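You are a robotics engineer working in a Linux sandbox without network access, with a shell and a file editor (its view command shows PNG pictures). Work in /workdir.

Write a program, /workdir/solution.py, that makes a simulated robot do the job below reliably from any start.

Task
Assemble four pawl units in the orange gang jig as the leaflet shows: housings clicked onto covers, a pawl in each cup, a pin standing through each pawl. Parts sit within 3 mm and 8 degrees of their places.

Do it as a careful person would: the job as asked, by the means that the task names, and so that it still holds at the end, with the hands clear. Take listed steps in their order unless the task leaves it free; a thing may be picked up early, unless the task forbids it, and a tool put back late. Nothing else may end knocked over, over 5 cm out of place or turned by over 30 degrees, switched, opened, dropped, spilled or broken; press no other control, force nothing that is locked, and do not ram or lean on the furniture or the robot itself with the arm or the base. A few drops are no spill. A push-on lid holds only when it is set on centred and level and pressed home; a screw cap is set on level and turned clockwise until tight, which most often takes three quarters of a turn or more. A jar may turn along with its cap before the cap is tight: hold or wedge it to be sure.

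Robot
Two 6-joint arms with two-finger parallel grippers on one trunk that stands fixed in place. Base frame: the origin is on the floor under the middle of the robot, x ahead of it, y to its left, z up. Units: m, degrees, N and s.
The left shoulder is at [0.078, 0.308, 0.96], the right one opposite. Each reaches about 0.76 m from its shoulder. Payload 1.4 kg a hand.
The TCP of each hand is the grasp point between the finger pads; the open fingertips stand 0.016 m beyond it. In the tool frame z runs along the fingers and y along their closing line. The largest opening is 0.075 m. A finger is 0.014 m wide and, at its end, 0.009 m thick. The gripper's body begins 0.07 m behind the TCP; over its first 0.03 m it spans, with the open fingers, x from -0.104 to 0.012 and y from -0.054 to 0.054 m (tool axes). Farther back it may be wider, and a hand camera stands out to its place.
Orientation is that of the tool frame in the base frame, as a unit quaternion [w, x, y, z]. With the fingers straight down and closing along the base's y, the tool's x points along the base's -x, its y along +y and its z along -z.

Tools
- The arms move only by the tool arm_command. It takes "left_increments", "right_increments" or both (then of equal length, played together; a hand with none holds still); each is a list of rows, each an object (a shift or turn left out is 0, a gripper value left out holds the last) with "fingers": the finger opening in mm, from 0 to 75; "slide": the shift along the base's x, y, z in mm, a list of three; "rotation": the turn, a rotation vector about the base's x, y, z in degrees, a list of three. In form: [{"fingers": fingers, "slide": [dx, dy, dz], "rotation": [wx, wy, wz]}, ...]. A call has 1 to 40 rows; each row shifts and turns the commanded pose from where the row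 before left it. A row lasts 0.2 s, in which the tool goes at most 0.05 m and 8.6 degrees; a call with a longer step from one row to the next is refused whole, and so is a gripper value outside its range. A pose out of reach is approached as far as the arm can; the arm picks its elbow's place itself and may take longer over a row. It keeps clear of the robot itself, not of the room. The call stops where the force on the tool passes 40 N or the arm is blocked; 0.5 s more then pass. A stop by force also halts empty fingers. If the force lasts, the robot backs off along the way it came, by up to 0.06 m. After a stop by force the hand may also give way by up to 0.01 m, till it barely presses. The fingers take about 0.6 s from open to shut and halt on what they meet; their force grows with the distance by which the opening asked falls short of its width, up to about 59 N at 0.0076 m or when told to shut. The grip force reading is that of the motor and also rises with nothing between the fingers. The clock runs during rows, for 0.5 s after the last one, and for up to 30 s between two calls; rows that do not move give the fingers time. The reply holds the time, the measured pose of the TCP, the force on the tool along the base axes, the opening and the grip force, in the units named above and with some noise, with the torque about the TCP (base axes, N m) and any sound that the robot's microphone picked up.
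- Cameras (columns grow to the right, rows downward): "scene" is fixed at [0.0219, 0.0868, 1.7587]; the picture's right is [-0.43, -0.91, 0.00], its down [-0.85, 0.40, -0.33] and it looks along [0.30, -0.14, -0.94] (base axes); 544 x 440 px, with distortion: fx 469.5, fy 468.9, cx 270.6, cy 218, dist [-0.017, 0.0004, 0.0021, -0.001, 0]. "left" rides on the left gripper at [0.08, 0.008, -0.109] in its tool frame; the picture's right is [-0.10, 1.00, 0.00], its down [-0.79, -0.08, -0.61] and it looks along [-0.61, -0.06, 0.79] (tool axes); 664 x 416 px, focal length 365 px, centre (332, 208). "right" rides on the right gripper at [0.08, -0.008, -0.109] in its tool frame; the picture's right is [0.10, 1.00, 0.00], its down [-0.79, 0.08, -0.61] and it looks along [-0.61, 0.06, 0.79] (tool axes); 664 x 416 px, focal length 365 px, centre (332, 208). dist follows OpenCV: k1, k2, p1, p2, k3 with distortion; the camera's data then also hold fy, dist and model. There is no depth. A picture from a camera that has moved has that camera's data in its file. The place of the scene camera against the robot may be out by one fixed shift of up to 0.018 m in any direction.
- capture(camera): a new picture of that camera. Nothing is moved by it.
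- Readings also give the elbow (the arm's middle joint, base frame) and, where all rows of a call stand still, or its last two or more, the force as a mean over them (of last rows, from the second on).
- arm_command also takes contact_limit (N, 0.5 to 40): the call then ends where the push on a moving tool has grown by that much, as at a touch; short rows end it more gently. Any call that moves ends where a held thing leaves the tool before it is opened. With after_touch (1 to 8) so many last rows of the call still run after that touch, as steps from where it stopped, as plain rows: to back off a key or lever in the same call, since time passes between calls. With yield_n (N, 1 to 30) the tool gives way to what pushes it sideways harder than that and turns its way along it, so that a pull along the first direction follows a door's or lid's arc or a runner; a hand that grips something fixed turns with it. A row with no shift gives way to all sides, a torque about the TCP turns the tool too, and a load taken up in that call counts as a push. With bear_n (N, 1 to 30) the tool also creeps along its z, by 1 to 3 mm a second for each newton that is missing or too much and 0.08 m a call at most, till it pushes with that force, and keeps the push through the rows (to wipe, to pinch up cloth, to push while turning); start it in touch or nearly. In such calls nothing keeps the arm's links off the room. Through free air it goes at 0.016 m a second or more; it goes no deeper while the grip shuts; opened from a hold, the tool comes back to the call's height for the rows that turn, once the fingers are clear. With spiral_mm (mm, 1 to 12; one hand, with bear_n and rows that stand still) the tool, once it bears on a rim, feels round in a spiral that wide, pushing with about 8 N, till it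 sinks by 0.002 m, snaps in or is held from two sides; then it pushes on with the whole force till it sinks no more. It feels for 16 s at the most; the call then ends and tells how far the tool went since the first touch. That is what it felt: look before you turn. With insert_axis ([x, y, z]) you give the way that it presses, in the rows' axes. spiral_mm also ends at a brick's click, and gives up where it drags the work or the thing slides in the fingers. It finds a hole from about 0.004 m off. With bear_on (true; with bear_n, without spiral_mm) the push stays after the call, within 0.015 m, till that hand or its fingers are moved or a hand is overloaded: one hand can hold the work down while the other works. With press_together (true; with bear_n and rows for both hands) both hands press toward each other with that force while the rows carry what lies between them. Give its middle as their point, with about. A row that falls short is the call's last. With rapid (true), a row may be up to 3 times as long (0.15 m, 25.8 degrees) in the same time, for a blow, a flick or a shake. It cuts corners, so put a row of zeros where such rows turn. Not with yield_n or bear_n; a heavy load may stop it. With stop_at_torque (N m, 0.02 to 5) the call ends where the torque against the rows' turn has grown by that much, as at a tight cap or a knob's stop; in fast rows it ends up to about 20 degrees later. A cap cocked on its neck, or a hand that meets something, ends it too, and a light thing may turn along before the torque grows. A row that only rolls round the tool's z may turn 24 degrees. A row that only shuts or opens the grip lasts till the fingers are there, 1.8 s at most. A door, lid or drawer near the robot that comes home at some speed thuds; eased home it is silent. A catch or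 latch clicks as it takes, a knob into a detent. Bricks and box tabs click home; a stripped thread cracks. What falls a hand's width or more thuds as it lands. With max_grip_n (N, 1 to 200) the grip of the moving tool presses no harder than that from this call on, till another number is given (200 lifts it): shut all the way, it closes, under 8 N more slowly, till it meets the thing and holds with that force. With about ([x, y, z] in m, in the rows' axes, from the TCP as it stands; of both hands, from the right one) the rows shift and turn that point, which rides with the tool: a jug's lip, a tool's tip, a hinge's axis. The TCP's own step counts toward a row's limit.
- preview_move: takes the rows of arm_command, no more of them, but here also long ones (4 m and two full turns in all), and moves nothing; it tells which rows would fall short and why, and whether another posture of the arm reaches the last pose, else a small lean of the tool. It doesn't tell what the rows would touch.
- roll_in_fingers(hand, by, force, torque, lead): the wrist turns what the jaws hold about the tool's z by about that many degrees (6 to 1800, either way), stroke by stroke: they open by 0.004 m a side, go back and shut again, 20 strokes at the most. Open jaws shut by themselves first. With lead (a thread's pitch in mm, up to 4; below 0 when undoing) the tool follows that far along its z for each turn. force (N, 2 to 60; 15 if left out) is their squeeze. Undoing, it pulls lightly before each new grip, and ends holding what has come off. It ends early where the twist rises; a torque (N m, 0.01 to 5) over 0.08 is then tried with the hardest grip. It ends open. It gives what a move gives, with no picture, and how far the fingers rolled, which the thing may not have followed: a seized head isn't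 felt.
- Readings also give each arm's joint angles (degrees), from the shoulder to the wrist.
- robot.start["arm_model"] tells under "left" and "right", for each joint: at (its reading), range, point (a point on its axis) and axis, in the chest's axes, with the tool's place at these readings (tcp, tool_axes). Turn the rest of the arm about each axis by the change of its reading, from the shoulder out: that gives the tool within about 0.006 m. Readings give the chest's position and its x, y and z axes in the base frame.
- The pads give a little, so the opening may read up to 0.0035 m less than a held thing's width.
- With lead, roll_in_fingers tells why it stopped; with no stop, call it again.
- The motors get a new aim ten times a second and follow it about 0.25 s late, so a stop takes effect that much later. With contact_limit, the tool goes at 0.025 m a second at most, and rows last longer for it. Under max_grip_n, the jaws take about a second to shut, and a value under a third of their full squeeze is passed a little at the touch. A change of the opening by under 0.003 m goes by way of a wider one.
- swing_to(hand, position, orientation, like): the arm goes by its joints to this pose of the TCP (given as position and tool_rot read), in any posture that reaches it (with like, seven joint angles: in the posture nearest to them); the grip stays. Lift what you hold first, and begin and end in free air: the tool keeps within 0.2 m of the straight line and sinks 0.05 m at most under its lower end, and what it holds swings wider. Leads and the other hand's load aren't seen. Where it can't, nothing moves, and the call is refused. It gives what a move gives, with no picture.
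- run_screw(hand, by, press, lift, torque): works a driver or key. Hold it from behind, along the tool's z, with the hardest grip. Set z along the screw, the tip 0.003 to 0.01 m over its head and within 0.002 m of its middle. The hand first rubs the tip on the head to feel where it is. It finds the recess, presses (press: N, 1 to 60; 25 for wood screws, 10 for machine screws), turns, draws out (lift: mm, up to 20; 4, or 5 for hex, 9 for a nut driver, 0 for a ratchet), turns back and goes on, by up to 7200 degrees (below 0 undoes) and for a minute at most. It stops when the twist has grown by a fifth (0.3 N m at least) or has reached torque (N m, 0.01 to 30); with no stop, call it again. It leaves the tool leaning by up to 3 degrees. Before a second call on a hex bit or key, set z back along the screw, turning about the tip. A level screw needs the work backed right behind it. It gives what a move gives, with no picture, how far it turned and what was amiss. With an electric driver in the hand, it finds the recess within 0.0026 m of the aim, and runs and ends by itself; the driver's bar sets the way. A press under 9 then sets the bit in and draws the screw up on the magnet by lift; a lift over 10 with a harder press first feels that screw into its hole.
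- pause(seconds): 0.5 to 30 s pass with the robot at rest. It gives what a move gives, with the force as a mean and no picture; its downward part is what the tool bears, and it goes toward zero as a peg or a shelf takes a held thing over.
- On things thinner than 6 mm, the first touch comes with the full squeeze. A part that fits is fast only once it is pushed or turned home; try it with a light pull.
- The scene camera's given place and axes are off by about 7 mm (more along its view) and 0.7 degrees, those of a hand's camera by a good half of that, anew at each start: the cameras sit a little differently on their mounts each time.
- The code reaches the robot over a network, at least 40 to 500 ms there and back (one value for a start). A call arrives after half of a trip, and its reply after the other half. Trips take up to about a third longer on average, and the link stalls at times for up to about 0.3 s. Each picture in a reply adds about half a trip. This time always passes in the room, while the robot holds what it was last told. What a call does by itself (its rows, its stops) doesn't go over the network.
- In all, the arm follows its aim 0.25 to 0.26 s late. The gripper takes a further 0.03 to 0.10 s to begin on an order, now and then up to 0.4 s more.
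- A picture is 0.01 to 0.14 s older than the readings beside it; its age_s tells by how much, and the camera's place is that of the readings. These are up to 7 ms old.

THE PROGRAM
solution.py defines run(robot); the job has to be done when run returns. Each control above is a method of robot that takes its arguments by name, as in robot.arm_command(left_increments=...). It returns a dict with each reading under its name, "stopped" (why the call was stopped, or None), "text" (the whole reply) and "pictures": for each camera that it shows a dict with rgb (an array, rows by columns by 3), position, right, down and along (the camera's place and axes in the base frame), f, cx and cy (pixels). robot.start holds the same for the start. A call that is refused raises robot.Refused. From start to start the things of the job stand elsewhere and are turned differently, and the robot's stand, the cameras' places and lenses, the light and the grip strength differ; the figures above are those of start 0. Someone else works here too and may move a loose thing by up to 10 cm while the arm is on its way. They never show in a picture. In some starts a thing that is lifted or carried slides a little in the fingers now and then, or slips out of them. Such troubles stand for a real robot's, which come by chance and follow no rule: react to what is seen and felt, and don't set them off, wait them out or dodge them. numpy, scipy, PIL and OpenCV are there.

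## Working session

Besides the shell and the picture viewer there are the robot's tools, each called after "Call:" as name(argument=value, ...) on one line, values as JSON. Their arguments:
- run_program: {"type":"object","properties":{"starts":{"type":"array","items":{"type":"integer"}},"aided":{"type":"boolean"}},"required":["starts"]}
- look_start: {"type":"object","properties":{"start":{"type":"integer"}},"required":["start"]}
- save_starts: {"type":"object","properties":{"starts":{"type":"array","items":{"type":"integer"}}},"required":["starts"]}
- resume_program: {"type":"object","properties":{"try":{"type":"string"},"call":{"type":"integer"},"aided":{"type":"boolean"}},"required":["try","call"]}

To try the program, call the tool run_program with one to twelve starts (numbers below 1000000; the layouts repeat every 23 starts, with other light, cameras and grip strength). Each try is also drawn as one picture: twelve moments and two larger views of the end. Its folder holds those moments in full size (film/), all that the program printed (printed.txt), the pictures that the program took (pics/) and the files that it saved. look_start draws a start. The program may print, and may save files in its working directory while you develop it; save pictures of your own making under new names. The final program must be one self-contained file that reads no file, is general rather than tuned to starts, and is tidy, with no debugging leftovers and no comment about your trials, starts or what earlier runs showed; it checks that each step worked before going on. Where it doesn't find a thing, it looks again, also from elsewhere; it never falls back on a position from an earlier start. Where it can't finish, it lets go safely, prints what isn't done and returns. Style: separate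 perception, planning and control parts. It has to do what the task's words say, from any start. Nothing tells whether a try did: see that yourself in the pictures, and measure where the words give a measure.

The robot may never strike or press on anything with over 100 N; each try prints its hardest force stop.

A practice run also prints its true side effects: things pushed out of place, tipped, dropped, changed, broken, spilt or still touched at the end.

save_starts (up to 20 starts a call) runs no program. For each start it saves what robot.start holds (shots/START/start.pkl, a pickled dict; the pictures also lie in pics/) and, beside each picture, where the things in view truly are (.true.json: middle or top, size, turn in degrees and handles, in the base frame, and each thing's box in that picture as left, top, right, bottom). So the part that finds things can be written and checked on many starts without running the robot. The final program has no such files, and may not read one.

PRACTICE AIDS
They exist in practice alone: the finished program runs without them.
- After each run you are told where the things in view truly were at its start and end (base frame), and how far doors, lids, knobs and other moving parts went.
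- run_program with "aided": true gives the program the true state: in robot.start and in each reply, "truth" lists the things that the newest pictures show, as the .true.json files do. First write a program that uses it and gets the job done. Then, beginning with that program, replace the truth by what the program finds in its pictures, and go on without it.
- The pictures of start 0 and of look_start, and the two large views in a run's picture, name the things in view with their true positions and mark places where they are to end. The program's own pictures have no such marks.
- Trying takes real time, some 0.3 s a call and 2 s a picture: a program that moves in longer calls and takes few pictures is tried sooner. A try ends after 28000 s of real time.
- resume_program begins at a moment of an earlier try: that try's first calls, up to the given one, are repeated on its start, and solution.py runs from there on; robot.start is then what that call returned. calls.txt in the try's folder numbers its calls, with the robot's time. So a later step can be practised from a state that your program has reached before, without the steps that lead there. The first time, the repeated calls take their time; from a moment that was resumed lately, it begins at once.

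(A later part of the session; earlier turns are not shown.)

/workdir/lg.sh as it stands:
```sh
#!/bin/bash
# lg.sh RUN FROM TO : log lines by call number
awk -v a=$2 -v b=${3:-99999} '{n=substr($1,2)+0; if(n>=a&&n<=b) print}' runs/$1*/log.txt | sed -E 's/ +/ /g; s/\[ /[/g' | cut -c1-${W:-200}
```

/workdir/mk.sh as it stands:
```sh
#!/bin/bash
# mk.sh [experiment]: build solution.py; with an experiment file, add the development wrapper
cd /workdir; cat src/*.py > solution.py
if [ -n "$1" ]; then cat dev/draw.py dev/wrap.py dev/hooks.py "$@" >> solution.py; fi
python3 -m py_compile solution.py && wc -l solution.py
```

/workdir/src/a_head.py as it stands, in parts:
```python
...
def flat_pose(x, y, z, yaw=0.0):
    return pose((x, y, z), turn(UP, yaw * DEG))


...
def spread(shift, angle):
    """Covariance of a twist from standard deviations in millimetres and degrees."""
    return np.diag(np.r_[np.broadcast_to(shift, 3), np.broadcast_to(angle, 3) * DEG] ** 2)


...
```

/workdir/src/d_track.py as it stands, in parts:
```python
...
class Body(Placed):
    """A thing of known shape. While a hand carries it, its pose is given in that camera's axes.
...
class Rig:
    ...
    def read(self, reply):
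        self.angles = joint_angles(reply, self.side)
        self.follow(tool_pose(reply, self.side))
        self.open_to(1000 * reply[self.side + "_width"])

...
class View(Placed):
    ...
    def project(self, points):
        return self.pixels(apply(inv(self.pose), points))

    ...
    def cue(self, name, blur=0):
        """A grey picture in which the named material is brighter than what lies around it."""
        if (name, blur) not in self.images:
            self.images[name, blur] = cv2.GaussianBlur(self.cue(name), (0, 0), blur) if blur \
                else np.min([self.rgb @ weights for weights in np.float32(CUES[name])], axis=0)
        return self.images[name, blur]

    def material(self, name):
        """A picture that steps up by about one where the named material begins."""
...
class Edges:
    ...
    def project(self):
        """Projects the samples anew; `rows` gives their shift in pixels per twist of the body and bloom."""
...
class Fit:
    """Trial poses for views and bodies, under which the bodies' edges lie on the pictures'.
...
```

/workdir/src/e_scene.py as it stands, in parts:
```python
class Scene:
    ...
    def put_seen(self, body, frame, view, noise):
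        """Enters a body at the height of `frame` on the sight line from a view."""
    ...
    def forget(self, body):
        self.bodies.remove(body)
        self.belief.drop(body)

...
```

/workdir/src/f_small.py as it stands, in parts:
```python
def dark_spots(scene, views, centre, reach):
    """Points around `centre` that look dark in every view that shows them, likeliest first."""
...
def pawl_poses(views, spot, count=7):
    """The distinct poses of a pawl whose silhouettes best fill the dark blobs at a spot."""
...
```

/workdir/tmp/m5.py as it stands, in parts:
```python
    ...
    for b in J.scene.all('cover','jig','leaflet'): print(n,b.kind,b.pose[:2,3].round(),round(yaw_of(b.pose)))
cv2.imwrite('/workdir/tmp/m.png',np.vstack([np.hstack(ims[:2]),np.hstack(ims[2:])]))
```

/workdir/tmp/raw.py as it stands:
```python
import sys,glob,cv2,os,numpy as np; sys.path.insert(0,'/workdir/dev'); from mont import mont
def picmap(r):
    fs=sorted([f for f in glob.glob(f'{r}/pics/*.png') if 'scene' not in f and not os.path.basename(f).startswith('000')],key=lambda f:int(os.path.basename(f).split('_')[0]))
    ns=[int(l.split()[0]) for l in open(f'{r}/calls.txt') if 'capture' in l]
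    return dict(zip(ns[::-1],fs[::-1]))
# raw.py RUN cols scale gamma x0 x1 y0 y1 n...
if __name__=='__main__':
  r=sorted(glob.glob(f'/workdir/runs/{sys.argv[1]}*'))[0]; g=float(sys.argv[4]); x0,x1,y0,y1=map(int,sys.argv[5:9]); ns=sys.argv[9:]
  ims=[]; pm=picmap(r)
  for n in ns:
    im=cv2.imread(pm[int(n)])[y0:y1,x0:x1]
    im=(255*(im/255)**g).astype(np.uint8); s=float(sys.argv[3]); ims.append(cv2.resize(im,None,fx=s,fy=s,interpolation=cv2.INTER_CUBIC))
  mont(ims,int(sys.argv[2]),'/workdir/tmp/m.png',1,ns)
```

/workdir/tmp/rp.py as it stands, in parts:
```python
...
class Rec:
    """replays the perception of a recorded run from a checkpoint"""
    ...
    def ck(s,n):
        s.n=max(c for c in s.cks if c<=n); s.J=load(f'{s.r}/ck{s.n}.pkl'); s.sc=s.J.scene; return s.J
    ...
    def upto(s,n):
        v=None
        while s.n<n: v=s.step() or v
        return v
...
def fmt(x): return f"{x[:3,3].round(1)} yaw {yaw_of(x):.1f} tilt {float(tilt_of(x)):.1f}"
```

```bash
cd /workdir; cat src/a_head.py; W=200 ./lg.sh 039_start82 470 600 | grep -v "creep\|fingers" | cut -c1-220 | uniq | head -90
```

```text
"""Assemble four pawl units in the orange gang jig.

The file has five parts: geometry, models, perception, planning and control.
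Lengths are in millimetres. Poses are 4x4 matrices in the world frame, which is the robot's base
frame lifted to the table top. A twist is (shift, rotation vector) in the axes of its pose.
"""
import collections
import copy
import functools
import itertools

import cv2
import numpy as np
from scipy import ndimage
from scipy.sparse.csgraph import dijkstra
from scipy.spatial import ConvexHull
from scipy.spatial.transform import Rotation

DEG = np.pi / 180
AHEAD, LEFT, UP = np.eye(3)
SIDES = ("left", "right")


# ============================================================================
# Geometry
# ============================================================================

def skew(v):
    return np.array([[0, -v[2], v[1]], [v[2], 0, -v[0]], [-v[1], v[0], 0]], float)


def unit(vectors):
    vectors = np.asarray(vectors, float)
    return vectors / np.maximum(np.linalg.norm(vectors, axis=-1, keepdims=True), 1e-12)


def turn(axis, angles):
    """Rotation matrices about a unit axis, for one angle in radians or for many."""
    k, angles = skew(axis), np.asarray(angles, float)[..., None, None]
    return np.eye(3) + np.sin(angles) * k + (1 - np.cos(angles)) * (k @ k)


def rot(vector):
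    return turn(unit(vector), np.linalg.norm(vector))


def rotvec(frame):
    return Rotation.from_matrix(frame[..., :3, :3]).as_rotvec()


def orthogonal(matrix):
    u, _, vt = np.linalg.svd(matrix)
    return u @ vt


def angle_about(axis, u, v):
    """The turn about a unit axis that takes direction u to direction v."""
    return np.arctan2(np.cross(u, v) @ axis, np.sum(u * v, -1) - (u @ axis) * (v @ axis))


def pose(position=(0, 0, 0), rotation=np.eye(3)):
    result = np.zeros(np.broadcast_shapes(np.shape(position)[:-1], np.shape(rotation)[:-2]) + (4, 4))
    result[..., :3, :3], result[..., :3, 3], result[..., 3, 3] = rotation, position, 1
    return result


def flat_pose(x, y, z, yaw=0.0):
    return pose((x, y, z), turn(UP, yaw * DEG))


def raised(frame, height):
    return pose(np.multiply.outer(height, UP)) @ frame


def inv(frame):
    back = np.swapaxes(frame[..., :3, :3], -1, -2)
    return pose(-(back @ frame[..., :3, 3:])[..., 0], back)


def apply(frame, points):
    """Carries points through one pose, or through each of many."""
    moved = np.asarray(points, float) @ np.swapaxes(frame[..., :3, :3], -1, -2)
    return moved + (frame[:3, 3] if frame.ndim == 2 else frame[..., None, :3, 3])


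def from_twist(twist):
    return pose(twist[:3], rot(twist[3:]))


def to_twist(frame):
    return np.r_[frame[:3, 3], rotvec(frame)]


def adjoint(frame):
    """Carries a twist from the axes of `frame` into its parent's axes."""
    r = frame[:3, :3]
    return np.block([[r, skew(frame[:3, 3]) @ r], [np.zeros((3, 3)), r]])


def apart(first, second):
    """Distance in millimetres and angle in degrees between two poses."""
    twist = to_twist(inv(first) @ second)
    return np.linalg.norm(twist[:3]), np.linalg.norm(twist[3:]) / DEG


def yaw_of(frame):
    return np.arctan2(frame[1, 0] - frame[0, 1], frame[0, 0] + frame[1, 1]) / DEG


def tilt_of(frame):
    return np.arccos(np.clip(frame[..., 2, 2], -1, 1)) / DEG


def spread(shift, angle):
    """Covariance of a twist from standard deviations in millimetres and degrees."""
    return np.diag(np.r_[np.broadcast_to(shift, 3), np.broadcast_to(angle, 3) * DEG] ** 2)


def grid(*axes):
    """All combinations of the given values, one to a row."""
    return np.array(list(itertools.product(*axes)), float)


[470 963s] move l [483.8 109.5 115. ] by 217.0 err [1.79 -2.53 0.78] rot [-0.04 0.31 -0.27] F [1.4, -1.7, 0.6] w 74.5
[471 965s] move l [483.8 109.5 63. ] by 52.9 err [1.75 1.78 -0.02] rot [-0.11 -0.2 0.41] F [-2.1, 0.6, -0.5] w 74.5
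[473 970s] look left 0.3s shift [0.28 0.08] han0.83/735 str0.86/561 paw0.78/109
[474 972s] move l [483.8 109.5 43. ] by 20.4 err [-0.91 0.23 0.33] rot [-0.05 0.03 0.04] F [0.4, -1.0, 0.7] w 15.1
[475 972s] look left 0.3s shift [0.6 0.07] han0.80/735 str0.88/581 hou0.78/147 paw0.81/116
[476 975s] move l [483.8 109.5 34. ] by 9.9 err [-1.64 -0. 0.53] rot [-0.02 -0.15 -0.17] F [0.4, -0.3, 1.2] w 15.1
[477 975s] look left 0.3s shift [0.8 0.14] han0.76/735 str0.86/618 hou0.78/151 paw0.79/117
[482 978s] look left 0.3s shift [0.28 0.04] han0.72/732 str0.87/601 paw0.25/100
[485 985s] move l [483.7 109.5 43.1] by 13.3 err [-0.94 -0.34 1.2 ] rot [-0.1 -0.23 0.05] F [-5.7, 3.4, -0.2] w 15.5
[486 985s] look left 0.4s shift [1.15 0.34] han0.80/735 str0.85/590 paw0.32/116
[486 985s] LOSE pawl [487.77 116.99 13.94]
[486 985s] TROUBLE a pawl is not where it was
[488 990s] move l [483.3 109.9 85.5] by 40.0 err [0.34 -0.11 0.23] rot [0.05 0.09 -0.04] F [1.8, -1.1, -0.1] w 21.8
[489 993s] move l [475.1 116.3 101.5] by 19.0 err [-0.13 0.55 0.82] rot [0.32 0.02 0.04] F [5.5, -2.6, 0.1] w 21.8
[491 995s] look left 0.3s shift [0.91 0.11] han0.88/690 jig0.95/87 str0.87/978 hou0.89/83
[492 1000s] move l [450.6 124. 90. ] by 30.6 err [-1.92 -0.37 -0.98] rot [0.23 0.47 -0.11] F [-0.6, 0.3, -0.9] w 75.0
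[493 1003s] move l [487. 107.5 77.1] by 43.3 err [-0.49 -0.1 1.01] rot [0.03 0.21 -0.15] F [-2.5, 0.9, -1.1] w 75.0
[494 1003s] look left 0.2s shift [0.48 0.19] han0.89/687 str0.82/633
[495 1005s] move l [486.6 107.1 90. ] by 11.8 err [-0.26 0.14 -1.88] rot [0.18 0.31 -0.02] F [-0.3, 0.9, -1.1] w 75.0
[496 1013s] move l [486.5 114.9 115. ] by 27.9 err [0.33 1.12 -0.11] rot [0.09 0.04 0.04] F [-0.2, -0.4, -0.1] w 75.0
[497 1015s] move l [486.5 114.8 77.8] by 37.1 err [0.34 -0.5 -0.01] rot [-0.03 0.15 0.13] F [-1.2, 0.9, 0.5] w 75.0
[498 1015s] look left 0.6s shift [1.38 0.19] han0.88/687 jig0.60/543 str0.85/370 hou0.80/618 hou0.71/57 hou0.88/27 paw0.73/52
[498 1015s] adopt pawl 3 7 ('[486.5 117.2 13.6] yaw 13.4 tilt 109.7', array([0.84, 300.39]))
[498 1015s] adopt pawl 3 3 ('[486.5 117.2 13.7] yaw 13.5 tilt 110.1', array([0.84, 303.39]))
[498 1015s] SEARCHED pawl [488. 117. 14.] ['[486.5 117.2 13.7] yaw 13.5 tilt 110.1']
[498 1015s] GRIP pawl [486.5 117.2 13.7] yaw 13.5 tilt 110.1 left False w 3 tip [-2.9 3.8 1.6] roll 12 goal [253.7 140.4 5. ] yaw -150.0 tilt 59.0 lean 16 34
[499 1036s] move l [485.6 109.3 66. ] by 14.0 err [-1.06 -1.52 0.69] rot [-0.24 0.27 -0.01] F [1.3, -1.3, 0.2] w 75.0
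[501 1041s] look left 0.3s shift [1. 0.19] han0.76/729 jig0.97/33 str0.87/796 paw0.95/99
[502 1044s] move l [485.6 109.3 46. ] by 22.9 err [-0.38 0.46 -0.03] rot [-0.06 0.04 -0.04] F [0.5, 0.3, 1.5] w 11.4
[503 1044s] look left 0.3s shift [0.48 0.12] han0.71/713 str0.89/831 paw0.84/91
[504 1046s] move l [485.6 109.3 37. ] by 9.3 err [0.59 -0.14 1. ] rot [-0.1 -0.05 -0. ] F [-0.2, 0.3, 0.1] w 11.4
[505 1046s] look left 0.3s shift [0.51 0.1 ] han0.64/717 str0.89/811 paw0.91/101
[513 1052s] look left 0.3s shift [0.49 0.08] han0.61/714 str0.89/790 paw0.86/93
[515 1055s] look left 0.3s shift [0.48 0.12] paw0.86/75 str0.89/807
[515 1055s] GRIPPED w 2.6 [1.2 0. -1.2 -0. -0.7 0.3]
[516 1058s] move l [486.6 109.5 67.9] by 32.0 err [1.09 -0.45 0.36] rot [-0.09 -0.01 -0.01] F [-0.3, -0.3, -0.3] w 2.6
[517 1058s] look left 0.2s shift [0.72 0.09] paw0.95/75 str0.87/828
[517 1058s] PICKED pawl w 2.6 inhand [1.4 0.1 -1.2 0.1 -1.2 0.3]
[518 1061s] move l [451.6 125.3 90. ] by 45.3 err [0.22 -0.33 -0.41] rot [0.08 0.12 0.24] F [1.6, -2.0, -0.3] w 2.6
[520 1072s] move l [264.7 137.7 90. ] by 187.6 err [1.56 0.13 0.91] rot [-0.26 -0.14 0.06] F [-0.1, -1.1, 0.2] w 2.6
[521 1074s] move l [264.7 137.7 53.5] by 37.4 err [0.62 -0.42 0.15] rot [0.21 0.05 0.1 ] F [0.3, -0.3, -0.9] w 2.6
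[522 1074s] look left 0.3s shift [0.68 0.31] paw0.89/73 jig0.82/411 hou0.97/163
[523 1076s] move l [264.6 137.6 32.5] by 21.7 err [-0.44 -0.18 -0.36] rot [0.09 0.33 -0.03] F [-0.2, 0.1, 1.1] w 2.6
[524 1076s] look left 0.2s shift [0.61 0.06] paw0.86/75 jig0.81/455 hou0.99/130
[538 1088s] look left 0.2s shift [0.69 0.21] paw0.79/78 jig0.80/461 hou0.99/120
[538 1088s] DOWN [0.4 0.3 0.8] yaw 2.1 tilt 0.3 inhand [-0.8 -1.6 23.2] w 2.6
[540 1093s] move l [277.1 127.3 24.6] by 16.1 err [-0.15 0.6 0.9 ] rot [-0.04 -0.15 -0.08] F [-1.8, 0.5, -0.2] w 6.6
[541 1095s] move l [277. 128. 57.5] by 32.0 err [1.17 -0.68 -0.47] rot [0.04 0.14 -0.13] F [-1.0, 0.6, -0.3] w 6.6
[541 1095s] LOSE pawl [248.4 141.62 7.48]
[542 1099s] move l [271.9 139.9 66.9] by 17.2 err [0.7 1.27 0.18] rot [0.06 0.01 0.14] F [-2.7, 1.5, 0.8] w 6.6
[544 1101s] look left 0.5s shift [0.54 0.12] han0.82/687 jig0.70/521 hou0.78/1067 paw0.93/107
[545 1106s] move l [256.3 151.9 70. ] by 20.2 err [0.31 0.09 -0.43] rot [0.03 -0.12 0.22] F [2.3, 0.1, 0.2] w 74.9
[546 1106s] look left 0.3s shift [0.47 0.09] han0.81/687 jig0.75/355 str0.88/240 hou0.89/107
[547 1113s] move l [253.3 129.6 70. ] by 22.6 err [0.58 0.34 0.48] rot [0.07 0.1 0.22] F [0.1, 1.5, 0.0] w 74.9
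[548 1113s] look left 0.5s shift [0.47 0.18] han0.84/676 jig0.58/426 str0.85/177 hou0.83/210 paw0.89/18
[548 1113s] adopt pawl 3 7 ('[255.6 138.5 4.3] yaw 177.9 tilt 174.9', array([0.72, 316.32]))
[548 1113s] adopt pawl 3 3 ('[255.7 138.5 4.3] yaw 117.8 tilt 176.5', array([0.75, 320.62]))
[548 1113s] SEARCHED pawl [248. 142. 7.] ['[255.7 138.5 4.3] yaw 117.8 tilt 176.5']
[548 1113s] TROUBLE no pawl can be picked up
[550 1138s] move l [254. 130.5 110.4] by 40.0 err [0.73 -0.83 0.77] rot [-0.04 -0.02 -0.16] F [-0.3, 0.5, -0.7] w 74.9
[550 1138s] TROUBLE no pawl can be picked up
[550 1138s] GRIP pin [483.5 -180.3 7.3] yaw 0.5 tilt 0.8 right True w 5 tip [-0.3 0.5 19.5] roll 0 goal [354.3 39.4 40.9] yaw 0.6 tilt 0.3 lean 7 8
[551 1174s] move l [270. 403.7 240. ] by 303.2 err [0.51 -0.82 1.99] rot [-0.14 -0.22 -0.17] F [0.5, 0.4, 0.2] w 74.9
[552 1180s] move r [484.2 -181.3 90. ] by 373.0 err [0.67 0.26 0.05] rot [0.19 -0.15 0.14] F [-1.9, -1.1, 0.8] w 75.3
[553 1181s] move r [484.2 -181.3 76. ] by 14.1 err [-0.46 0.47 -0.86] rot [0.12 -0.1 0.06] F [0.4, -0.1, 0.1] w 75.3
[555 1186s] look right 0.4s shift [1.21 0.13] han0.74/704 jig0.95/153 rac0.85/864 pin0.52/61 pin0.26/67 hou0.88/33
[556 1188s] move r [484.3 -181.4 56. ] by 20.3 err [0.28 -0.81 -0.67] rot [0.08 0.1 -0.08] F [-0.2, 1.0, 0.8] w 12.6
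[557 1188s] look right 0.3s shift [1.08 0.11] han0.79/708 jig0.97/72 rac0.85/964 pin0.56/71 pin0.36/72
[558 1190s] move r [484.4 -181.4 46.8] by 9.5 err [0.77 -0.06 0.34] rot [-0.02 0.03 -0.12] F [1.0, 0.8, 1.4] w 12.6
[559 1190s] look right 0.3s shift [0.27 0.04] han0.82/706 jig0.90/42 rac0.83/1000 pin0.51/80 pin0.36/77
[562 1193s] look right 0.4s shift [0.57 0.16] han0.82/706 jig0.96/36 rac0.86/1002 pin0.57/82 pin0.47/79
[564 1194s] look right 0.4s shift [0.27 0.04] han0.80/706 jig0.93/39 rac0.87/999 pin0.53/81 pin0.56/79
[566 1197s] tip [2. 4.5] 0.22 - [0. 0. 0.] foot [2.8 -0. 36.1] sd [0.8 1. 0.8]
[566 1197s] look right 0.2s shift [1.06 0.19] jig0.94/24 rac0.89/988 pin0.62/81
[566 1197s] GRIPPED w 3.7 [0.7 -0. -0.6 0. 0.2 0. ]
[567 1200s] move r [486.4 -181.3 75.9] by 32.0 err [-0.36 -0.14 -1.93] rot [-0.07 0.31 0.06] F [0.0, 0.3, -0.4] w 3.7
[568 1200s] tip [3.8 1. ] 0.28 - [0. 0. 0.] foot [2.5 0. 37.2] sd [0.7 0.8 0.4]
[568 1200s] look right 0.4s shift [1.28 0.13] jig0.94/144 rac0.88/858 pin0.47/65
[568 1200s] PICKED pin w 3.7 inhand [0.7 -0. -0.7 0. 0.3 0.1]
[569 1202s] move r [486.4 -181.3 90. ] by 14.8 err [0.56 0.1 0.37] rot [-0.02 0.07 -0.09] F [-0.2, -0.1, -0.5] w 3.7
[570 1208s] move r [346.2 39.7 120.2] by 263.6 err [-1.54 -0.82 -3.43] rot [-0.44 0.41 0.4 ] F [-0.1, -0.9, -0.3] w 3.7
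[571 1208s] tip [3.5 1.5] 0.52 used [-0.4 1.5 -0. ] foot [2. 1.5 37.2] sd [0.3 0.4 0.4]
[571 1208s] look right 1.0s shift [1.21 0.33] jig0.78/672 rac0.95/288 str0.85/555 hou0.87/873 hou0.87/178 hou0.91/252 hou0.84/972 paw0.90/89 paw0.91/92
[572 1212s] move r [346.1 40.1 99.2] by 17.0 err [-0.56 0.2 0.32] rot [0.24 0. -0.09] F [-1.2, -1.7, -0.5] w 3.7
[573 1212s] tip [0.2 -0.2] 0.75 used [0.1 0. 0. ] foot [2. 1.5 37.3] sd [0.3 0.4 0.4]
[573 1212s] look right 1.0s shift [0.42 0.11] jig0.79/697 rac0.94/231 str0.84/567 hou0.84/829 hou0.89/170 hou0.84/340 hou0.87/964 paw0.93/56 paw0.91/91
[580 1218s] tip [0. -0.2] 0.97 used [0.1 -0. 0. ] foot [2.1 1.5 37.3] sd [0.2 0.3 0.4]
[580 1218s] look right 1.2s shift [0.5 0.13] jig0.78/672 rac0.95/228 str0.88/588 hou0.84/888 hou0.90/164 hou0.88/283 hou0.86/984 paw0.94/62 paw0.95/91
[591 1228s] tip [0. 0.] 0.84 - [0. 0. 0.] foot [2.1 1.5 37.3] sd [0.5 0.7 0.5]
[591 1228s] look right 0.9s shift [0.43 0.18] jig0.77/678 rac0.92/210 str0.85/573 hou0.84/848 hou0.86/159 hou0.89/296 hou0.88/992 paw0.94/56 paw0.95/90
```

```bash
cd /workdir; export OMP_NUM_THREADS=1 OPENBLAS_NUM_THREADS=1; cat tmp/ld.py; ls runs/039_start82 | grep ck | tr '\n' ' '; cat > tmp/q1.py <<'E'
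exec(open('/workdir/tmp/rp.py').read())
R=Rec('039_start82'); J=R.ck(544); print(R.n); sc=R.sc
for b in sc.bodies: print(b.kind, fmt(b.pose), b.carrier)
E
./mk.sh; python3 tmp/q1.py
```

```text
exec(open('/workdir/dev/lib.py').read())
import os; os.chdir('/workdir/tmp')
exec(open('/workdir/dev/wrap.py').read())
SAVE=False
def grow(sc):
    for r in sc.rigs.values():
        if r.bloom.size<len(CUES):
            old=r.bloom.values; sc.belief.drop(r.bloom); r.bloom=Values(np.r_[old,np.zeros(len(CUES)-len(old))]); sc.belief.tie(r.bloom,0.3**2*np.eye(len(CUES)))
ck255.pkl ck31.pkl ck351.pkl ck417.pkl ck469.pkl ck488.pkl ck541.pkl ck550.pkl ck617.pkl ck690.pkl ck761.pkl ck779.pkl 2822 solution.py
541
jig [327.6 -27.4   0.4] yaw 0.4 tilt 0.3 None
rack [ 484.2 -246.3   -0.6] yaw 0.5 tilt 0.1 None
strip [481.3 193.6  -0.8] yaw 0.4 tilt 0.1 None
leaflet [575. -80.   0.] yaw 9.0 tilt 0.0 None
pin [ 484.7 -312.2    7.4] yaw 0.5 tilt 0.2 None
pin [ 484.3 -268.3    7.3] yaw 0.5 tilt 0.7 None
pin [ 484.  -224.3    7.4] yaw 0.5 tilt 0.1 None
pin [ 483.5 -180.3    7.3] yaw 0.5 tilt 0.8 None
cover [379.8 -76.6  18.1] yaw -2.6 tilt 0.6 None
cover [381.4  23.3  19.4] yaw -1.2 tilt 1.8 None
cover [277.2 -78.   20.3] yaw -0.5 tilt 2.4 None
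cover [276.9  21.6  19.8] yaw 0.4 tilt 1.5 None
housing [379.9  22.7  37. ] yaw 0.7 tilt 0.3 None
housing [276.3 -78.   37.6] yaw 0.6 tilt 0.3 None
housing [275.4  22.7  37.6] yaw -0.2 tilt 0.3 None
housing [380.5 -76.9  37.2] yaw -0.7 tilt 0.3 None
pawl [354.1  40.4  45.7] yaw 1.8 tilt 0.3 None
pawl [250.2  39.8  46.5] yaw -0.5 tilt 0.7 None
pawl [356.2 -60.4  45.9] yaw 0.1 tilt 0.5 None
```

```bash
cd /workdir; cat src/c_models.py | sed -n 1,140p
```

```text
# The jig and the parts share their axes when assembled: x runs to the far, wavy edge, and the
# origin of a cover or housing lies on its post's axis, level with its lowest point.
PARTS = ("cover", "housing", "pawl", "pin")
PLATE = 15.9
STATIONS = ((52, -50), (52, 50), (-52, -50), (-52, 50))
SLOTS = (-66, -22, 22, 66)
RACK_FLOOR = 8
BOLT = (14, 82)
CUP = (-25.45, 16.97)
BODY_RADIUS = 29.03
BORE_TOPS = {"cover": 13.7, "housing": 34.35}
LUGS = ((39.9, 32.0), (34.7, 32.0), (30.5, -32.0), (11.87, -32.0), (-23.4, -21.88))
WAVE = np.c_[[33.3, 35.8, 37.5, 38.9, 39.9, 40.6, 40.6, 40.3, 40.3, 40.9, 41.7, 43.1, 44.3, 44.0],
             [-29, -25.5, -21.4, -16.3, -10.2, -3.1, 4.1, 10.2, 16.3, 19.4, 21.9, 24.4, 27, 29]]
PAWL_FLANK = np.array([(8.9, 1.5), (7.5, 2.4), (4.2, 4.2), (1.6, 5.7), (-1.8, 5.9), (-4.3, 7.55),
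                       (-5.73, 7.5), (-5.0, 3.4), (-5.7, 1.75)])
PAWL_CORNERS = ((9.57, 0, 0), (-5.73, 7.5, 0), (-5.73, -7.5, 0))
PAWL_PLATE, PAWL_HEIGHT = 3.16, 9.52
PIN_LENGTH = 25.0
# The bench top (near right corner, far left corner) from the pin rack that is bolted to it.
BENCH = ((-300, -350), (410, 750))
# Where each part rests: covers and housings above the table, pawls and pins above the housing's origin.
SEATS = {"cover": PLATE + 1.5, "housing": PLATE + 20.8, "pawl": 9.3, "pin": 3.8}

# A way to hold a part: the tool's pose in the part's axes as the fingers begin to close and once they
# have squared it up, the width between the pads, and a point of the part that they centre.
Grasp = collections.namedtuple("Grasp", "pose settled width pinch cost")

# Sections of a finger as it shows in pictures: z, back, front, and the inner and outer face beyond half the opening.
FINGER = ((-60, -80, 6.45, 5.1, 25), (-52.9, -72.1, 6.45, 5.1, 25),
          (-10.2, -27.9, 5.9, 0.54, 7.54), (16, -6.3, 6, 0, 2.7))


def finger_solids(sections, opening):
    for sign in (1, -1):
        rings = [box(back, front, *sorted(sign * (opening / 2 + np.array(faces))))
                 for _, back, front, *faces in sections]
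        for k in range(len(rings) - 1):
            yield Solid(rings[k], sections[k][0], sections[k + 1][0], rings[k + 1],
                        side="finger" if k else None)


def hand_shape():
    palm = Solid(box(-104, 12, -29, 29), -75, -57)
    return Jaws([*finger_solids(FINGER, Jaws.GAP), palm], 0.8, 1.5, "dark")


def jig_shape():
    solids = [Solid(box(-101.85, 101.85, -99.9, 99.9), 0, PLATE - 0.7, rim="orange")]
    upright = functools.partial(Solid, z0=PLATE - 0.7, side="on orange")
    solids += [upright(circle(x, y, 3.8, 16), z1=PLATE + 0.8) for x, y in grid((-94, 94), (-92, 92))]
    for x, y in STATIONS:
        solids += [
            upright(circle(x, y, 12.8), z1=PLATE + 14),
            upright(box(x + 13.3, x + 20.75, y - 11.7, y + 11.7), z1=PLATE + 13.4),
            upright(circle(x - 27.67, y + 18.44, 3.08, 12), z1=PLATE + 19.7, rim="white"),
            Solid(circle(x, y, 8.58), PLATE + 14, PLATE + 29.6, side="any"),
            Solid(circle(x, y, 8.58), PLATE + 29.6, PLATE + 34.8, circle(x, y, 5.3), rim="white")]
        for guide in ((x + 21.17, y + 32.2), (x + 21.17, y - 32.2)):
            solids += [
                upright(circle(*guide, 2.41, 12), z1=PLATE + 22.4),
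                Solid(circle(*guide, 2.41, 12), PLATE + 22.4, PLATE + 27.9, circle(*guide, 0.5, 12),
                      side="any")]
    return Shape(solids, 0.9, 1.5)


def bolted_strip():
    bolts = [Solid(circle(BOLT[0], y, 4, 16), 7.2, 8.6, side="dark") for y in (-BOLT[1], BOLT[1])]
    return [Solid(box(-19.87, 19.87, -87.93, 87.93), 0, 7.2, rim="blue"), *bolts]


def strip_shape():
    solids = bolted_strip() + [Solid(box(-19.3, 19.3, -87.3, 87.3), 7, 8)]
    for y in SLOTS:
        solids += [Solid(circle(0, y, 4.5, 16), 8, 16, side="any"), Solid(circle(0, y, 1.2, 8), 16, 20)]
    return Shape(solids, 0.5, 1.5)


def rack_shape():
    solids = bolted_strip() + [Solid(box(-8, 8, -80, 80), 7.2, 16.8, rim="any")]
    solids += [Solid(circle(0, y, 2.25, 12), RACK_FLOOR, 16.8, rim="blue", bore=True) for y in SLOTS]
    return Shape(solids, 0.5, 1.5)


def leaflet_shape():
    """The stand, with the origin in the middle of its front foot."""
    foot = Solid(np.roll(box(0, 30, -210, 210), 2, 0), 0, 1, rim="white", marked=3)
    return Shape([Solid(box(8, 193, -202, 202), 0, 267, box(92, 101, -202, 202)), foot], 4, 8)


def lug_solids(places, z0, z1, around=(0, 0), side=None):
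    for x, y in places:
        outward = unit((0, y) if x > 0 else np.subtract((x, y), around))
        heading = np.arctan2(outward[1], outward[0]) / DEG
        end = arc(x, y, 2.3, heading - 90, heading + 90, 7)
        yield Solid(np.vstack([end[0] - 3.2 * outward, end, end[-1] - 3.2 * outward]), z0, z1, rim="white", side=side)
        yield Solid(circle(x, y, 0.86, 6), z0, z1, rim="white", bore=True)


def shell_solids(z0, z1, lip_z0, lip_heights):
    """The plate that cover and housing share, and its wavy edge."""
    heights = np.interp(WAVE[:, 1], np.linspace(-29, 29, 5), lip_heights)
    yield Solid(np.vstack([arc(0, 0, BODY_RADIUS - 1, 90, 270, 25), WAVE * (1, 0.965) - (1.5, 0)]), z0, z1)
    yield Solid(np.vstack([WAVE, WAVE[::-1] - (2, 0)]), lip_z0, np.r_[heights, heights[::-1]],
                rim="white", marked=len(WAVE) - 1)


def wall_outline(left_end, right_end):
    outer, inner = (np.vstack([[(left_end, r)], arc(0, 0, r, 90, 270, 25), [(right_end, -r)]])
                    for r in (BODY_RADIUS, BODY_RADIUS - 1.5))
    return np.vstack([outer, inner[::-1]])


def cover_shape():
    return Shape([*shell_solids(11.5, 13.7, 13.5, (15.6, 16.7, 17.0, 16.6, 17.8)),
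                  Solid(wall_outline(44, 33), 11.5, 18.4, rim="white", marked=26),
                  *lug_solids((*LUGS, (-20.07, 25.07)), 15.3, 18.3),
                  Solid(circle(0, 0, 9.65), 11, 13.7, rim="white", bore=True)], 0.5, 1.2, "pale")


def housing_shape():
    return Shape([*shell_solids(0, 7.5, 0, (8.9, 8.2, 8.0, 8.25, 7.4)),
                  Solid(wall_outline(25, 25), 0, 7.95, rim="white", marked=26),
                  *lug_solids(LUGS, 0, 2.95),
                  *lug_solids(((-21.84, 30.37), (-37.4, 23.88), (-36.75, 9.05)), 7.4, 14.35, CUP, "neutral"),
                  Solid(circle(0, 0, 11.22), 7, 34.35, rim="white"),
                  Solid(circle(*CUP, 12.25), 6.5, 15.3, rim="white", side="neutral"),
                  Solid(circle(0, 0, 9.77), 0, 34.35, rim="white", bore=True),
                  Solid(circle(*CUP, 10.81), 9.3, 15.3, rim="white", bore=True),
                  Solid(circle(*CUP, 1.5, 12), 0, 9.3, rim="white", bore=True)], 0.5, 1.2, "pale")


def pawl_shape():
    """The pawl stands on its flat side, with the broad lobe along x."""
    outline = np.vstack([[(9.57, 0)], PAWL_FLANK, [(-5.93, 0)], PAWL_FLANK[::-1] * (1, -1)])
    return Shape([Solid(outline, 0, PAWL_PLATE, side="grey"),
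                  Solid(circle(0, 0, 3.8, 20), PAWL_PLATE, PAWL_HEIGHT, side="grey")], 0.25, 0.7, "dark")


def pin_shape():
```

```bash
cd /workdir; export OMP_NUM_THREADS=1 OPENBLAS_NUM_THREADS=1; cat > tmp/q1.py <<'E'
exec(open('/workdir/tmp/rp.py').read())
R=Rec('039_start82'); J=R.ck(544); sc=R.sc
R.upto(548)
views=sc.views[-3:]
place=np.array([248.,142,7])
spot=next(dark_spots(sc,views,place,110)); print(spot)
fr=pawl_poses(views,spot,14)
def show(frame,noise=spread(1,7)):
    body=Body('pawl',frame); sc.put_seen(body,frame,views[-1],noise); fit=Fit(sc,views,[body]); sc.forget(body)
    print(fmt(frame),'->',fmt(fit.poses[body]),round(fit.shares[body],2),round(fit.lengths[body]))
    return fit.poses[body]
for f in fr: show(f)
print()
for yaw in range(0,360,30): show(flat_pose(spot[0],spot[1],0,yaw),spread((2,2,1),(3,3,15)))
ims=[]
for v in views:
    c=v.project(spot).astype(int); 
    im=v.rgb[c[1]-30:c[1]+30,c[0]-30:c[0]+30].astype(np.uint8); g=(v.material('grey')[c[1]-30:c[1]+30,c[0]-30:c[0]+30]*255).astype(np.uint8)
    cu=v.cue('grey')[c[1]-30:c[1]+30,c[0]-30:c[0]+30]; cu=((cu-cu.min())/np.ptp(cu)*255).astype(np.uint8)
    ims.append(np.vstack([im,np.dstack([g]*3),np.dstack([cu]*3)]))
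cv2.imwrite('/workdir/tmp/m.png',cv2.resize(np.hstack(ims)[:,:,::-1],None,fx=5,fy=5,interpolation=cv2.INTER_NEAREST))
E
python3 tmp/q1.py
```

```text
[256. 138.   5.]
[255.8 138.5   1.3] yaw -145.0 tilt 8.9 -> [255.8 138.6   1.1] yaw -144.3 tilt 6.6 0.71 334
[255.4 138.4   5. ] yaw -105.0 tilt 171.1 -> [255.7 138.5   4.3] yaw 177.1 tilt 175.0 0.72 316
[256.  137.2   1.7] yaw -147.3 tilt 33.3 -> [256.1 137.5   0.5] yaw -147.7 tilt 26.5 0.7 314
[253.9 139.1   6.6] yaw -85.5 tilt 125.1 -> [253.7 139.2   6.4] yaw -80.1 tilt 131.5 0.62 316
[255.5 138.9  -0.8] yaw -27.2 tilt 40.3 -> [255.3 139.5  -1. ] yaw -31.3 tilt 30.9 0.53 314
[256.4 137.5   4.6] yaw -165.1 tilt 156.2 -> [256.  138.    3.9] yaw -146.0 tilt 167.2 0.68 317
[256.9 138.8   0.9] yaw -144.7 tilt 43.9 -> [256.6 138.7   0.6] yaw -144.7 tilt 30.1 0.64 320
[252.7 139.7   7.8] yaw 151.5 tilt 103.9 -> [252.4 140.3   7. ] yaw 155.2 tilt 110.9 0.5 308
[255.2 139.1  -0.1] yaw -147.2 tilt 40.3 -> [255.2 138.9  -0.2] yaw -144.6 tilt 23.3 0.69 314
[255.7 139.2   6.7] yaw 72.3 tilt 150.7 -> [255.7 138.9   5.5] yaw 79.1 tilt 164.4 0.71 314
[256.6 136.9   5.3] yaw 57.2 tilt 141.9 -> [255.9 136.7   5.5] yaw 34.5 tilt 144.4 0.45 314
[256.1 135.3   7.4] yaw -83.3 tilt 109.0 -> [255.7 134.3   7.2] yaw -78.5 tilt 110.6 0.43 300
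[254.6 136.8   5.9] yaw 97.1 tilt 133.6 -> [255.1 137.2   6. ] yaw 111.1 tilt 147.3 0.65 316
[255.1 139.1  -0.3] yaw 92.8 tilt 40.3 -> [254.1 139.5  -1.4] yaw 89.2 tilt 43.3 0.49 314

[256. 138.   0.] yaw 0.0 tilt 0.0 -> [255.5 138.1   0.3] yaw -19.4 tilt 0.7 0.5 322
[256. 138.   0.] yaw 30.0 tilt 0.0 -> [253.5 136.2   0.4] yaw 43.6 tilt 1.7 0.33 327
[256. 138.   0.] yaw 60.0 tilt 0.0 -> [255.2 138.    0.7] yaw 84.3 tilt 1.7 0.5 332
[256. 138.   0.] yaw 90.0 tilt 0.0 -> [255.3 138.1   0.7] yaw 86.4 tilt 2.2 0.49 328
[256. 138.   0.] yaw 120.0 tilt 0.0 -> [256.4 138.4   0.1] yaw 103.3 tilt 4.2 0.52 314
[256. 138.   0.] yaw 150.0 tilt 0.0 -> [253.3 136.4   0.2] yaw 145.6 tilt 0.9 0.26 328
[256. 138.   0.] yaw 180.0 tilt 0.0 -> [254.6 136.    0.6] yaw -175.5 tilt 2.4 0.28 330
[256. 138.   0.] yaw -150.0 tilt 0.0 -> [255.9 138.3   0.5] yaw -145.5 tilt 3.4 0.72 324
[256. 138.   0.] yaw -120.0 tilt 0.0 -> [255.9 138.4   0.6] yaw -144.8 tilt 4.2 0.72 320
[256. 138.   0.] yaw -90.0 tilt 0.0 -> [254.8 138.    0.1] yaw -87.9 tilt 0.6 0.25 337
[256. 138.   0.] yaw -60.0 tilt 0.0 -> [256.1 138.7   0. ] yaw -33.7 tilt 0.9 0.56 323
[256. 138.   0.] yaw -30.0 tilt 0.0 -> [256.1 138.7   0.2] yaw -33.1 tilt 0.2 0.56 329
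```

View /workdir/tmp/m.png

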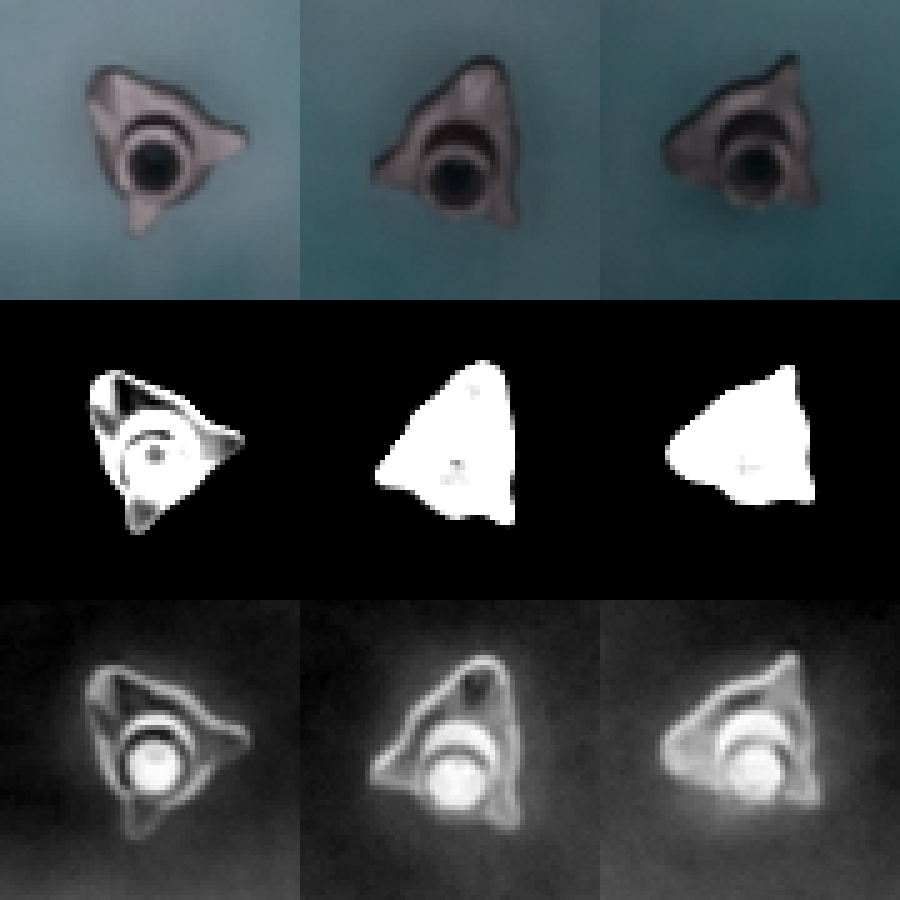

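```bash
cd /workdir; cat src/b_shape.py; sed -n 140,160p src/c_models.py
```

```text
# ============================================================================
# Models
# ============================================================================

def arc(x, y, radius, first, last, count):
    angles = np.linspace(first, last, count) * DEG
    return np.c_[x + radius * np.cos(angles), y + radius * np.sin(angles)]


def circle(x, y, radius, sides=24):
    return arc(x, y, radius, 0, 360, sides + 1)[:-1]


def box(x0, x1, y0, y1):
    return np.array([[x0, y0], [x1, y0], [x1, y1], [x0, y1]], float)


class Solid:
    """A counter-clockwise outline lofted from z0 to z1; a bore removes material instead.

    `rim` names the picture cue that marks its top edge, `side` the cue of its silhouette;
    `marked` limits both to so many of the outline's first sides.
    """

    def __init__(self, outline, z0, z1, top=None, rim=None, side=None, bore=False, marked=None):
        top = outline if top is None else top
        self.low = np.c_[outline, np.full(len(outline), z0)]
        self.high = np.c_[top, np.broadcast_to(z1, len(top))]
        self.rim, self.side, self.bore, self.marked = rim, side, bore, marked

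    def edges(self):
        """Yields (from, to, normal of one face, normal of the other, cue, is a rim)."""
        low, high = self.low, self.high
        low_next, high_next = np.roll(low, -1, 0), np.roll(high, -1, 0)
        faces = unit(np.cross(low_next + high_next - low - high, high + high_next - low - low_next))
        if self.bore:
            faces = -faces
        for i, face in enumerate(faces[:self.marked]):
            if self.rim or self.side:
                yield high[i], high_next[i], face, UP, self.rim or self.side, bool(self.rim)
            if self.side:
                yield low[i], low_next[i], face, -UP, self.side, False
                yield low[i], high[i], face, faces[i - 1], self.side, False

    def skin(self, spacing):
        """Points on the solid's side faces."""
        points = []
        for share in np.linspace(0, 1, int(np.ptp(np.r_[self.low, self.high][:, 2]) / spacing) + 2):
            ring = self.low + share * (self.high - self.low)
            for start, end in zip(ring, np.roll(ring, -1, 0)):
                count = int(np.linalg.norm(end - start) / spacing) + 1
                points.append(np.linspace(start, end, count, endpoint=False))
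        return np.vstack(points)


def thinned(points, spacing):
    return points[np.unique(np.round(points / spacing), axis=0, return_index=True)[1]]


class Shape:
    """A rigid model: a distance field for sight lines and clearance, and edges to find it by.

    Its silhouette doesn't show in front of a shape of the same `shade`.
    """

    def __init__(self, solids, voxel, spacing, shade=None):
        self.solids, self.voxel, self.spacing, self.shade = solids, voxel, spacing, shade
        self.corners = np.vstack([ring for s in solids if not s.bore for ring in (s.low, s.high)])
        self.low = self.corners.min(0) - 2 * voxel
        self.high = self.corners.max(0) + 2 * voxel
        self.middle = (self.low + self.high) / 2
        self.radius = np.linalg.norm(self.corners - self.middle, axis=1).max()
        self.small = self.radius < 20
        self.skin = thinned(np.vstack([s.skin(2 * spacing) for s in solids if not s.bore]), 2 * spacing)
        self.field = ndimage.distance_transform_edt(self._voxels() == 0, voxel).astype(np.float32)
        self._sample_edges()

    def _voxels(self):
        voxels = np.zeros(np.ceil((self.high - self.low) / self.voxel).astype(int)[::-1] + 1, np.uint8)
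        for solid in self.solids:
            z0, z1 = solid.low[0, 2], solid.high[:, 2].min()
            for k, layer in enumerate(voxels):
                share = (self.low[2] + k * self.voxel - z0) / (z1 - z0)
                if -1e-6 <= share <= 1 + solid.bore * self.voxel / (z1 - z0):
                    outline = (solid.low + share * (solid.high - solid.low) - self.low)[:, :2]
                    cells = np.round(outline / self.voxel * 16).astype(np.int32)
                    cv2.fillPoly(layer, [cells], int(not solid.bore), shift=4)
        return voxels

    def _sample_edges(self):
        rows, cues = [], []
        for solid in self.solids:
            for start, end, first, second, cue, rim in solid.edges():
                length = np.linalg.norm(end - start)
                count = max(1, round(length / self.spacing))
                for share in (np.arange(count) + 0.5) / count:
                    rows.append(np.r_[start + share * (end - start), unit(end - start),
                                      first, second, rim, length / count])
                    cues.append(cue)
        table = np.array(rows).reshape(-1, 14)
        beside = table[:, :3] + 1.6 * self.voxel * (table[:, 6:9] * (1, 1, 0) - 0.5 * UP)
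        open_air = (table[:, 12] == 0) | (self.distance(beside) > 0)
        table, self.cues = table[open_air], np.array(cues)[open_air]
        self.points, self.tangents, self.first, self.second = np.split(table[:, :12], 4, axis=1)
        self.rim, self.length = table[:, 12] > 0, table[:, 13]

    def distance(self, points):
        """Distance of points from the shape, to about half a voxel; zero inside it."""
        cells = (points - self.low) / self.voxel
        near = np.clip(cells, 0, np.array(self.field.shape[::-1]) - 1)
        x, y, z = np.moveaxis((near + 0.5).astype(int), -1, 0)
        return np.hypot(self.field[z, y, x], np.linalg.norm(cells - near, axis=-1) * self.voxel)

    def bounds(self):
        return self.low, self.high

    def lumps(self):
        """The corners of each solid."""
        return [np.r_[solid.low, solid.high] for solid in self.solids if not solid.bore]

    def meets(self, eye, directions, far):
        """The distances at which rays from `eye` meet the shape; `far` where they don't before that."""
        with np.errstate(divide="ignore", invalid="ignore"):
            a, b = ((corner - eye) / directions for corner in self.bounds())
        reach = np.maximum(np.minimum(a, b).max(1), 0)
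        leave = np.minimum(np.maximum(a, b).min(1), far)
        rays, distances = np.nonzero(leave > reach)[0], far.copy()
        while len(rays):
            steps = np.minimum(reach[rays] + np.arange(6)[:, None] * self.voxel, leave[rays])
            free = self.distance(eye + steps[..., None] * directions[rays])
            distances[rays] = np.where(free == 0, steps, far[rays]).min(0)
            reach[rays] = steps[-1] + np.maximum(free[-1] - self.voxel, self.voxel)
            rays = rays[(free > 0).all(0) & (reach[rays] < leave[rays])]
        return distances


class Jaws(Shape):
    """The hand in its tool frame. It is modelled at one opening and stretched to any other."""

    GAP = 6.0
    stretch = 0.0

    def opened(self, width):
        jaws = copy.copy(self)
        jaws.stretch = (width - self.GAP) / 2
        jaws.points, jaws.skin = jaws.stretched(self.points), jaws.stretched(self.skin)
        jaws.radius = self.radius + jaws.stretch
        return jaws

    def stretched(self, points):
        return points + np.sign(points) * LEFT * self.stretch

    def lumps(self):
        return [self.stretched(corners) for corners in super().lumps()]

    def distance(self, points):
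        side = points[..., 1:2]
        return super().distance(points - np.sign(side) * np.minimum(np.abs(side), self.stretch) * LEFT)

    def bounds(self):
        return self.low - self.stretch * LEFT, self.high + self.stretch * LEFT


def pin_shape():
    shank = circle(0, 0, 1.48, 12)
    return Shape([Solid(circle(0, 0, 0.6, 12), 0, 2.5, shank, side="pale"),
                  Solid(shank, 2.5, PIN_LENGTH - 2, side="pale"),
                  Solid(circle(0, 0, 2.46, 16), PIN_LENGTH - 2, PIN_LENGTH, side="pale")], 0.25, 0.8, "pale")


SHAPES = {"hand": hand_shape, "jig": jig_shape, "strip": strip_shape, "rack": rack_shape,
          "leaflet": leaflet_shape, "cover": cover_shape, "housing": housing_shape,
          "pawl": pawl_shape, "pin": pin_shape}


@functools.cache
def shape_of(kind):
    return SHAPES[kind]()


class Chain:
    """The nominal kinematics of one arm: a slewing joint, three pitch joints, yaw and roll."""

    def __init__(self, start, side):
```

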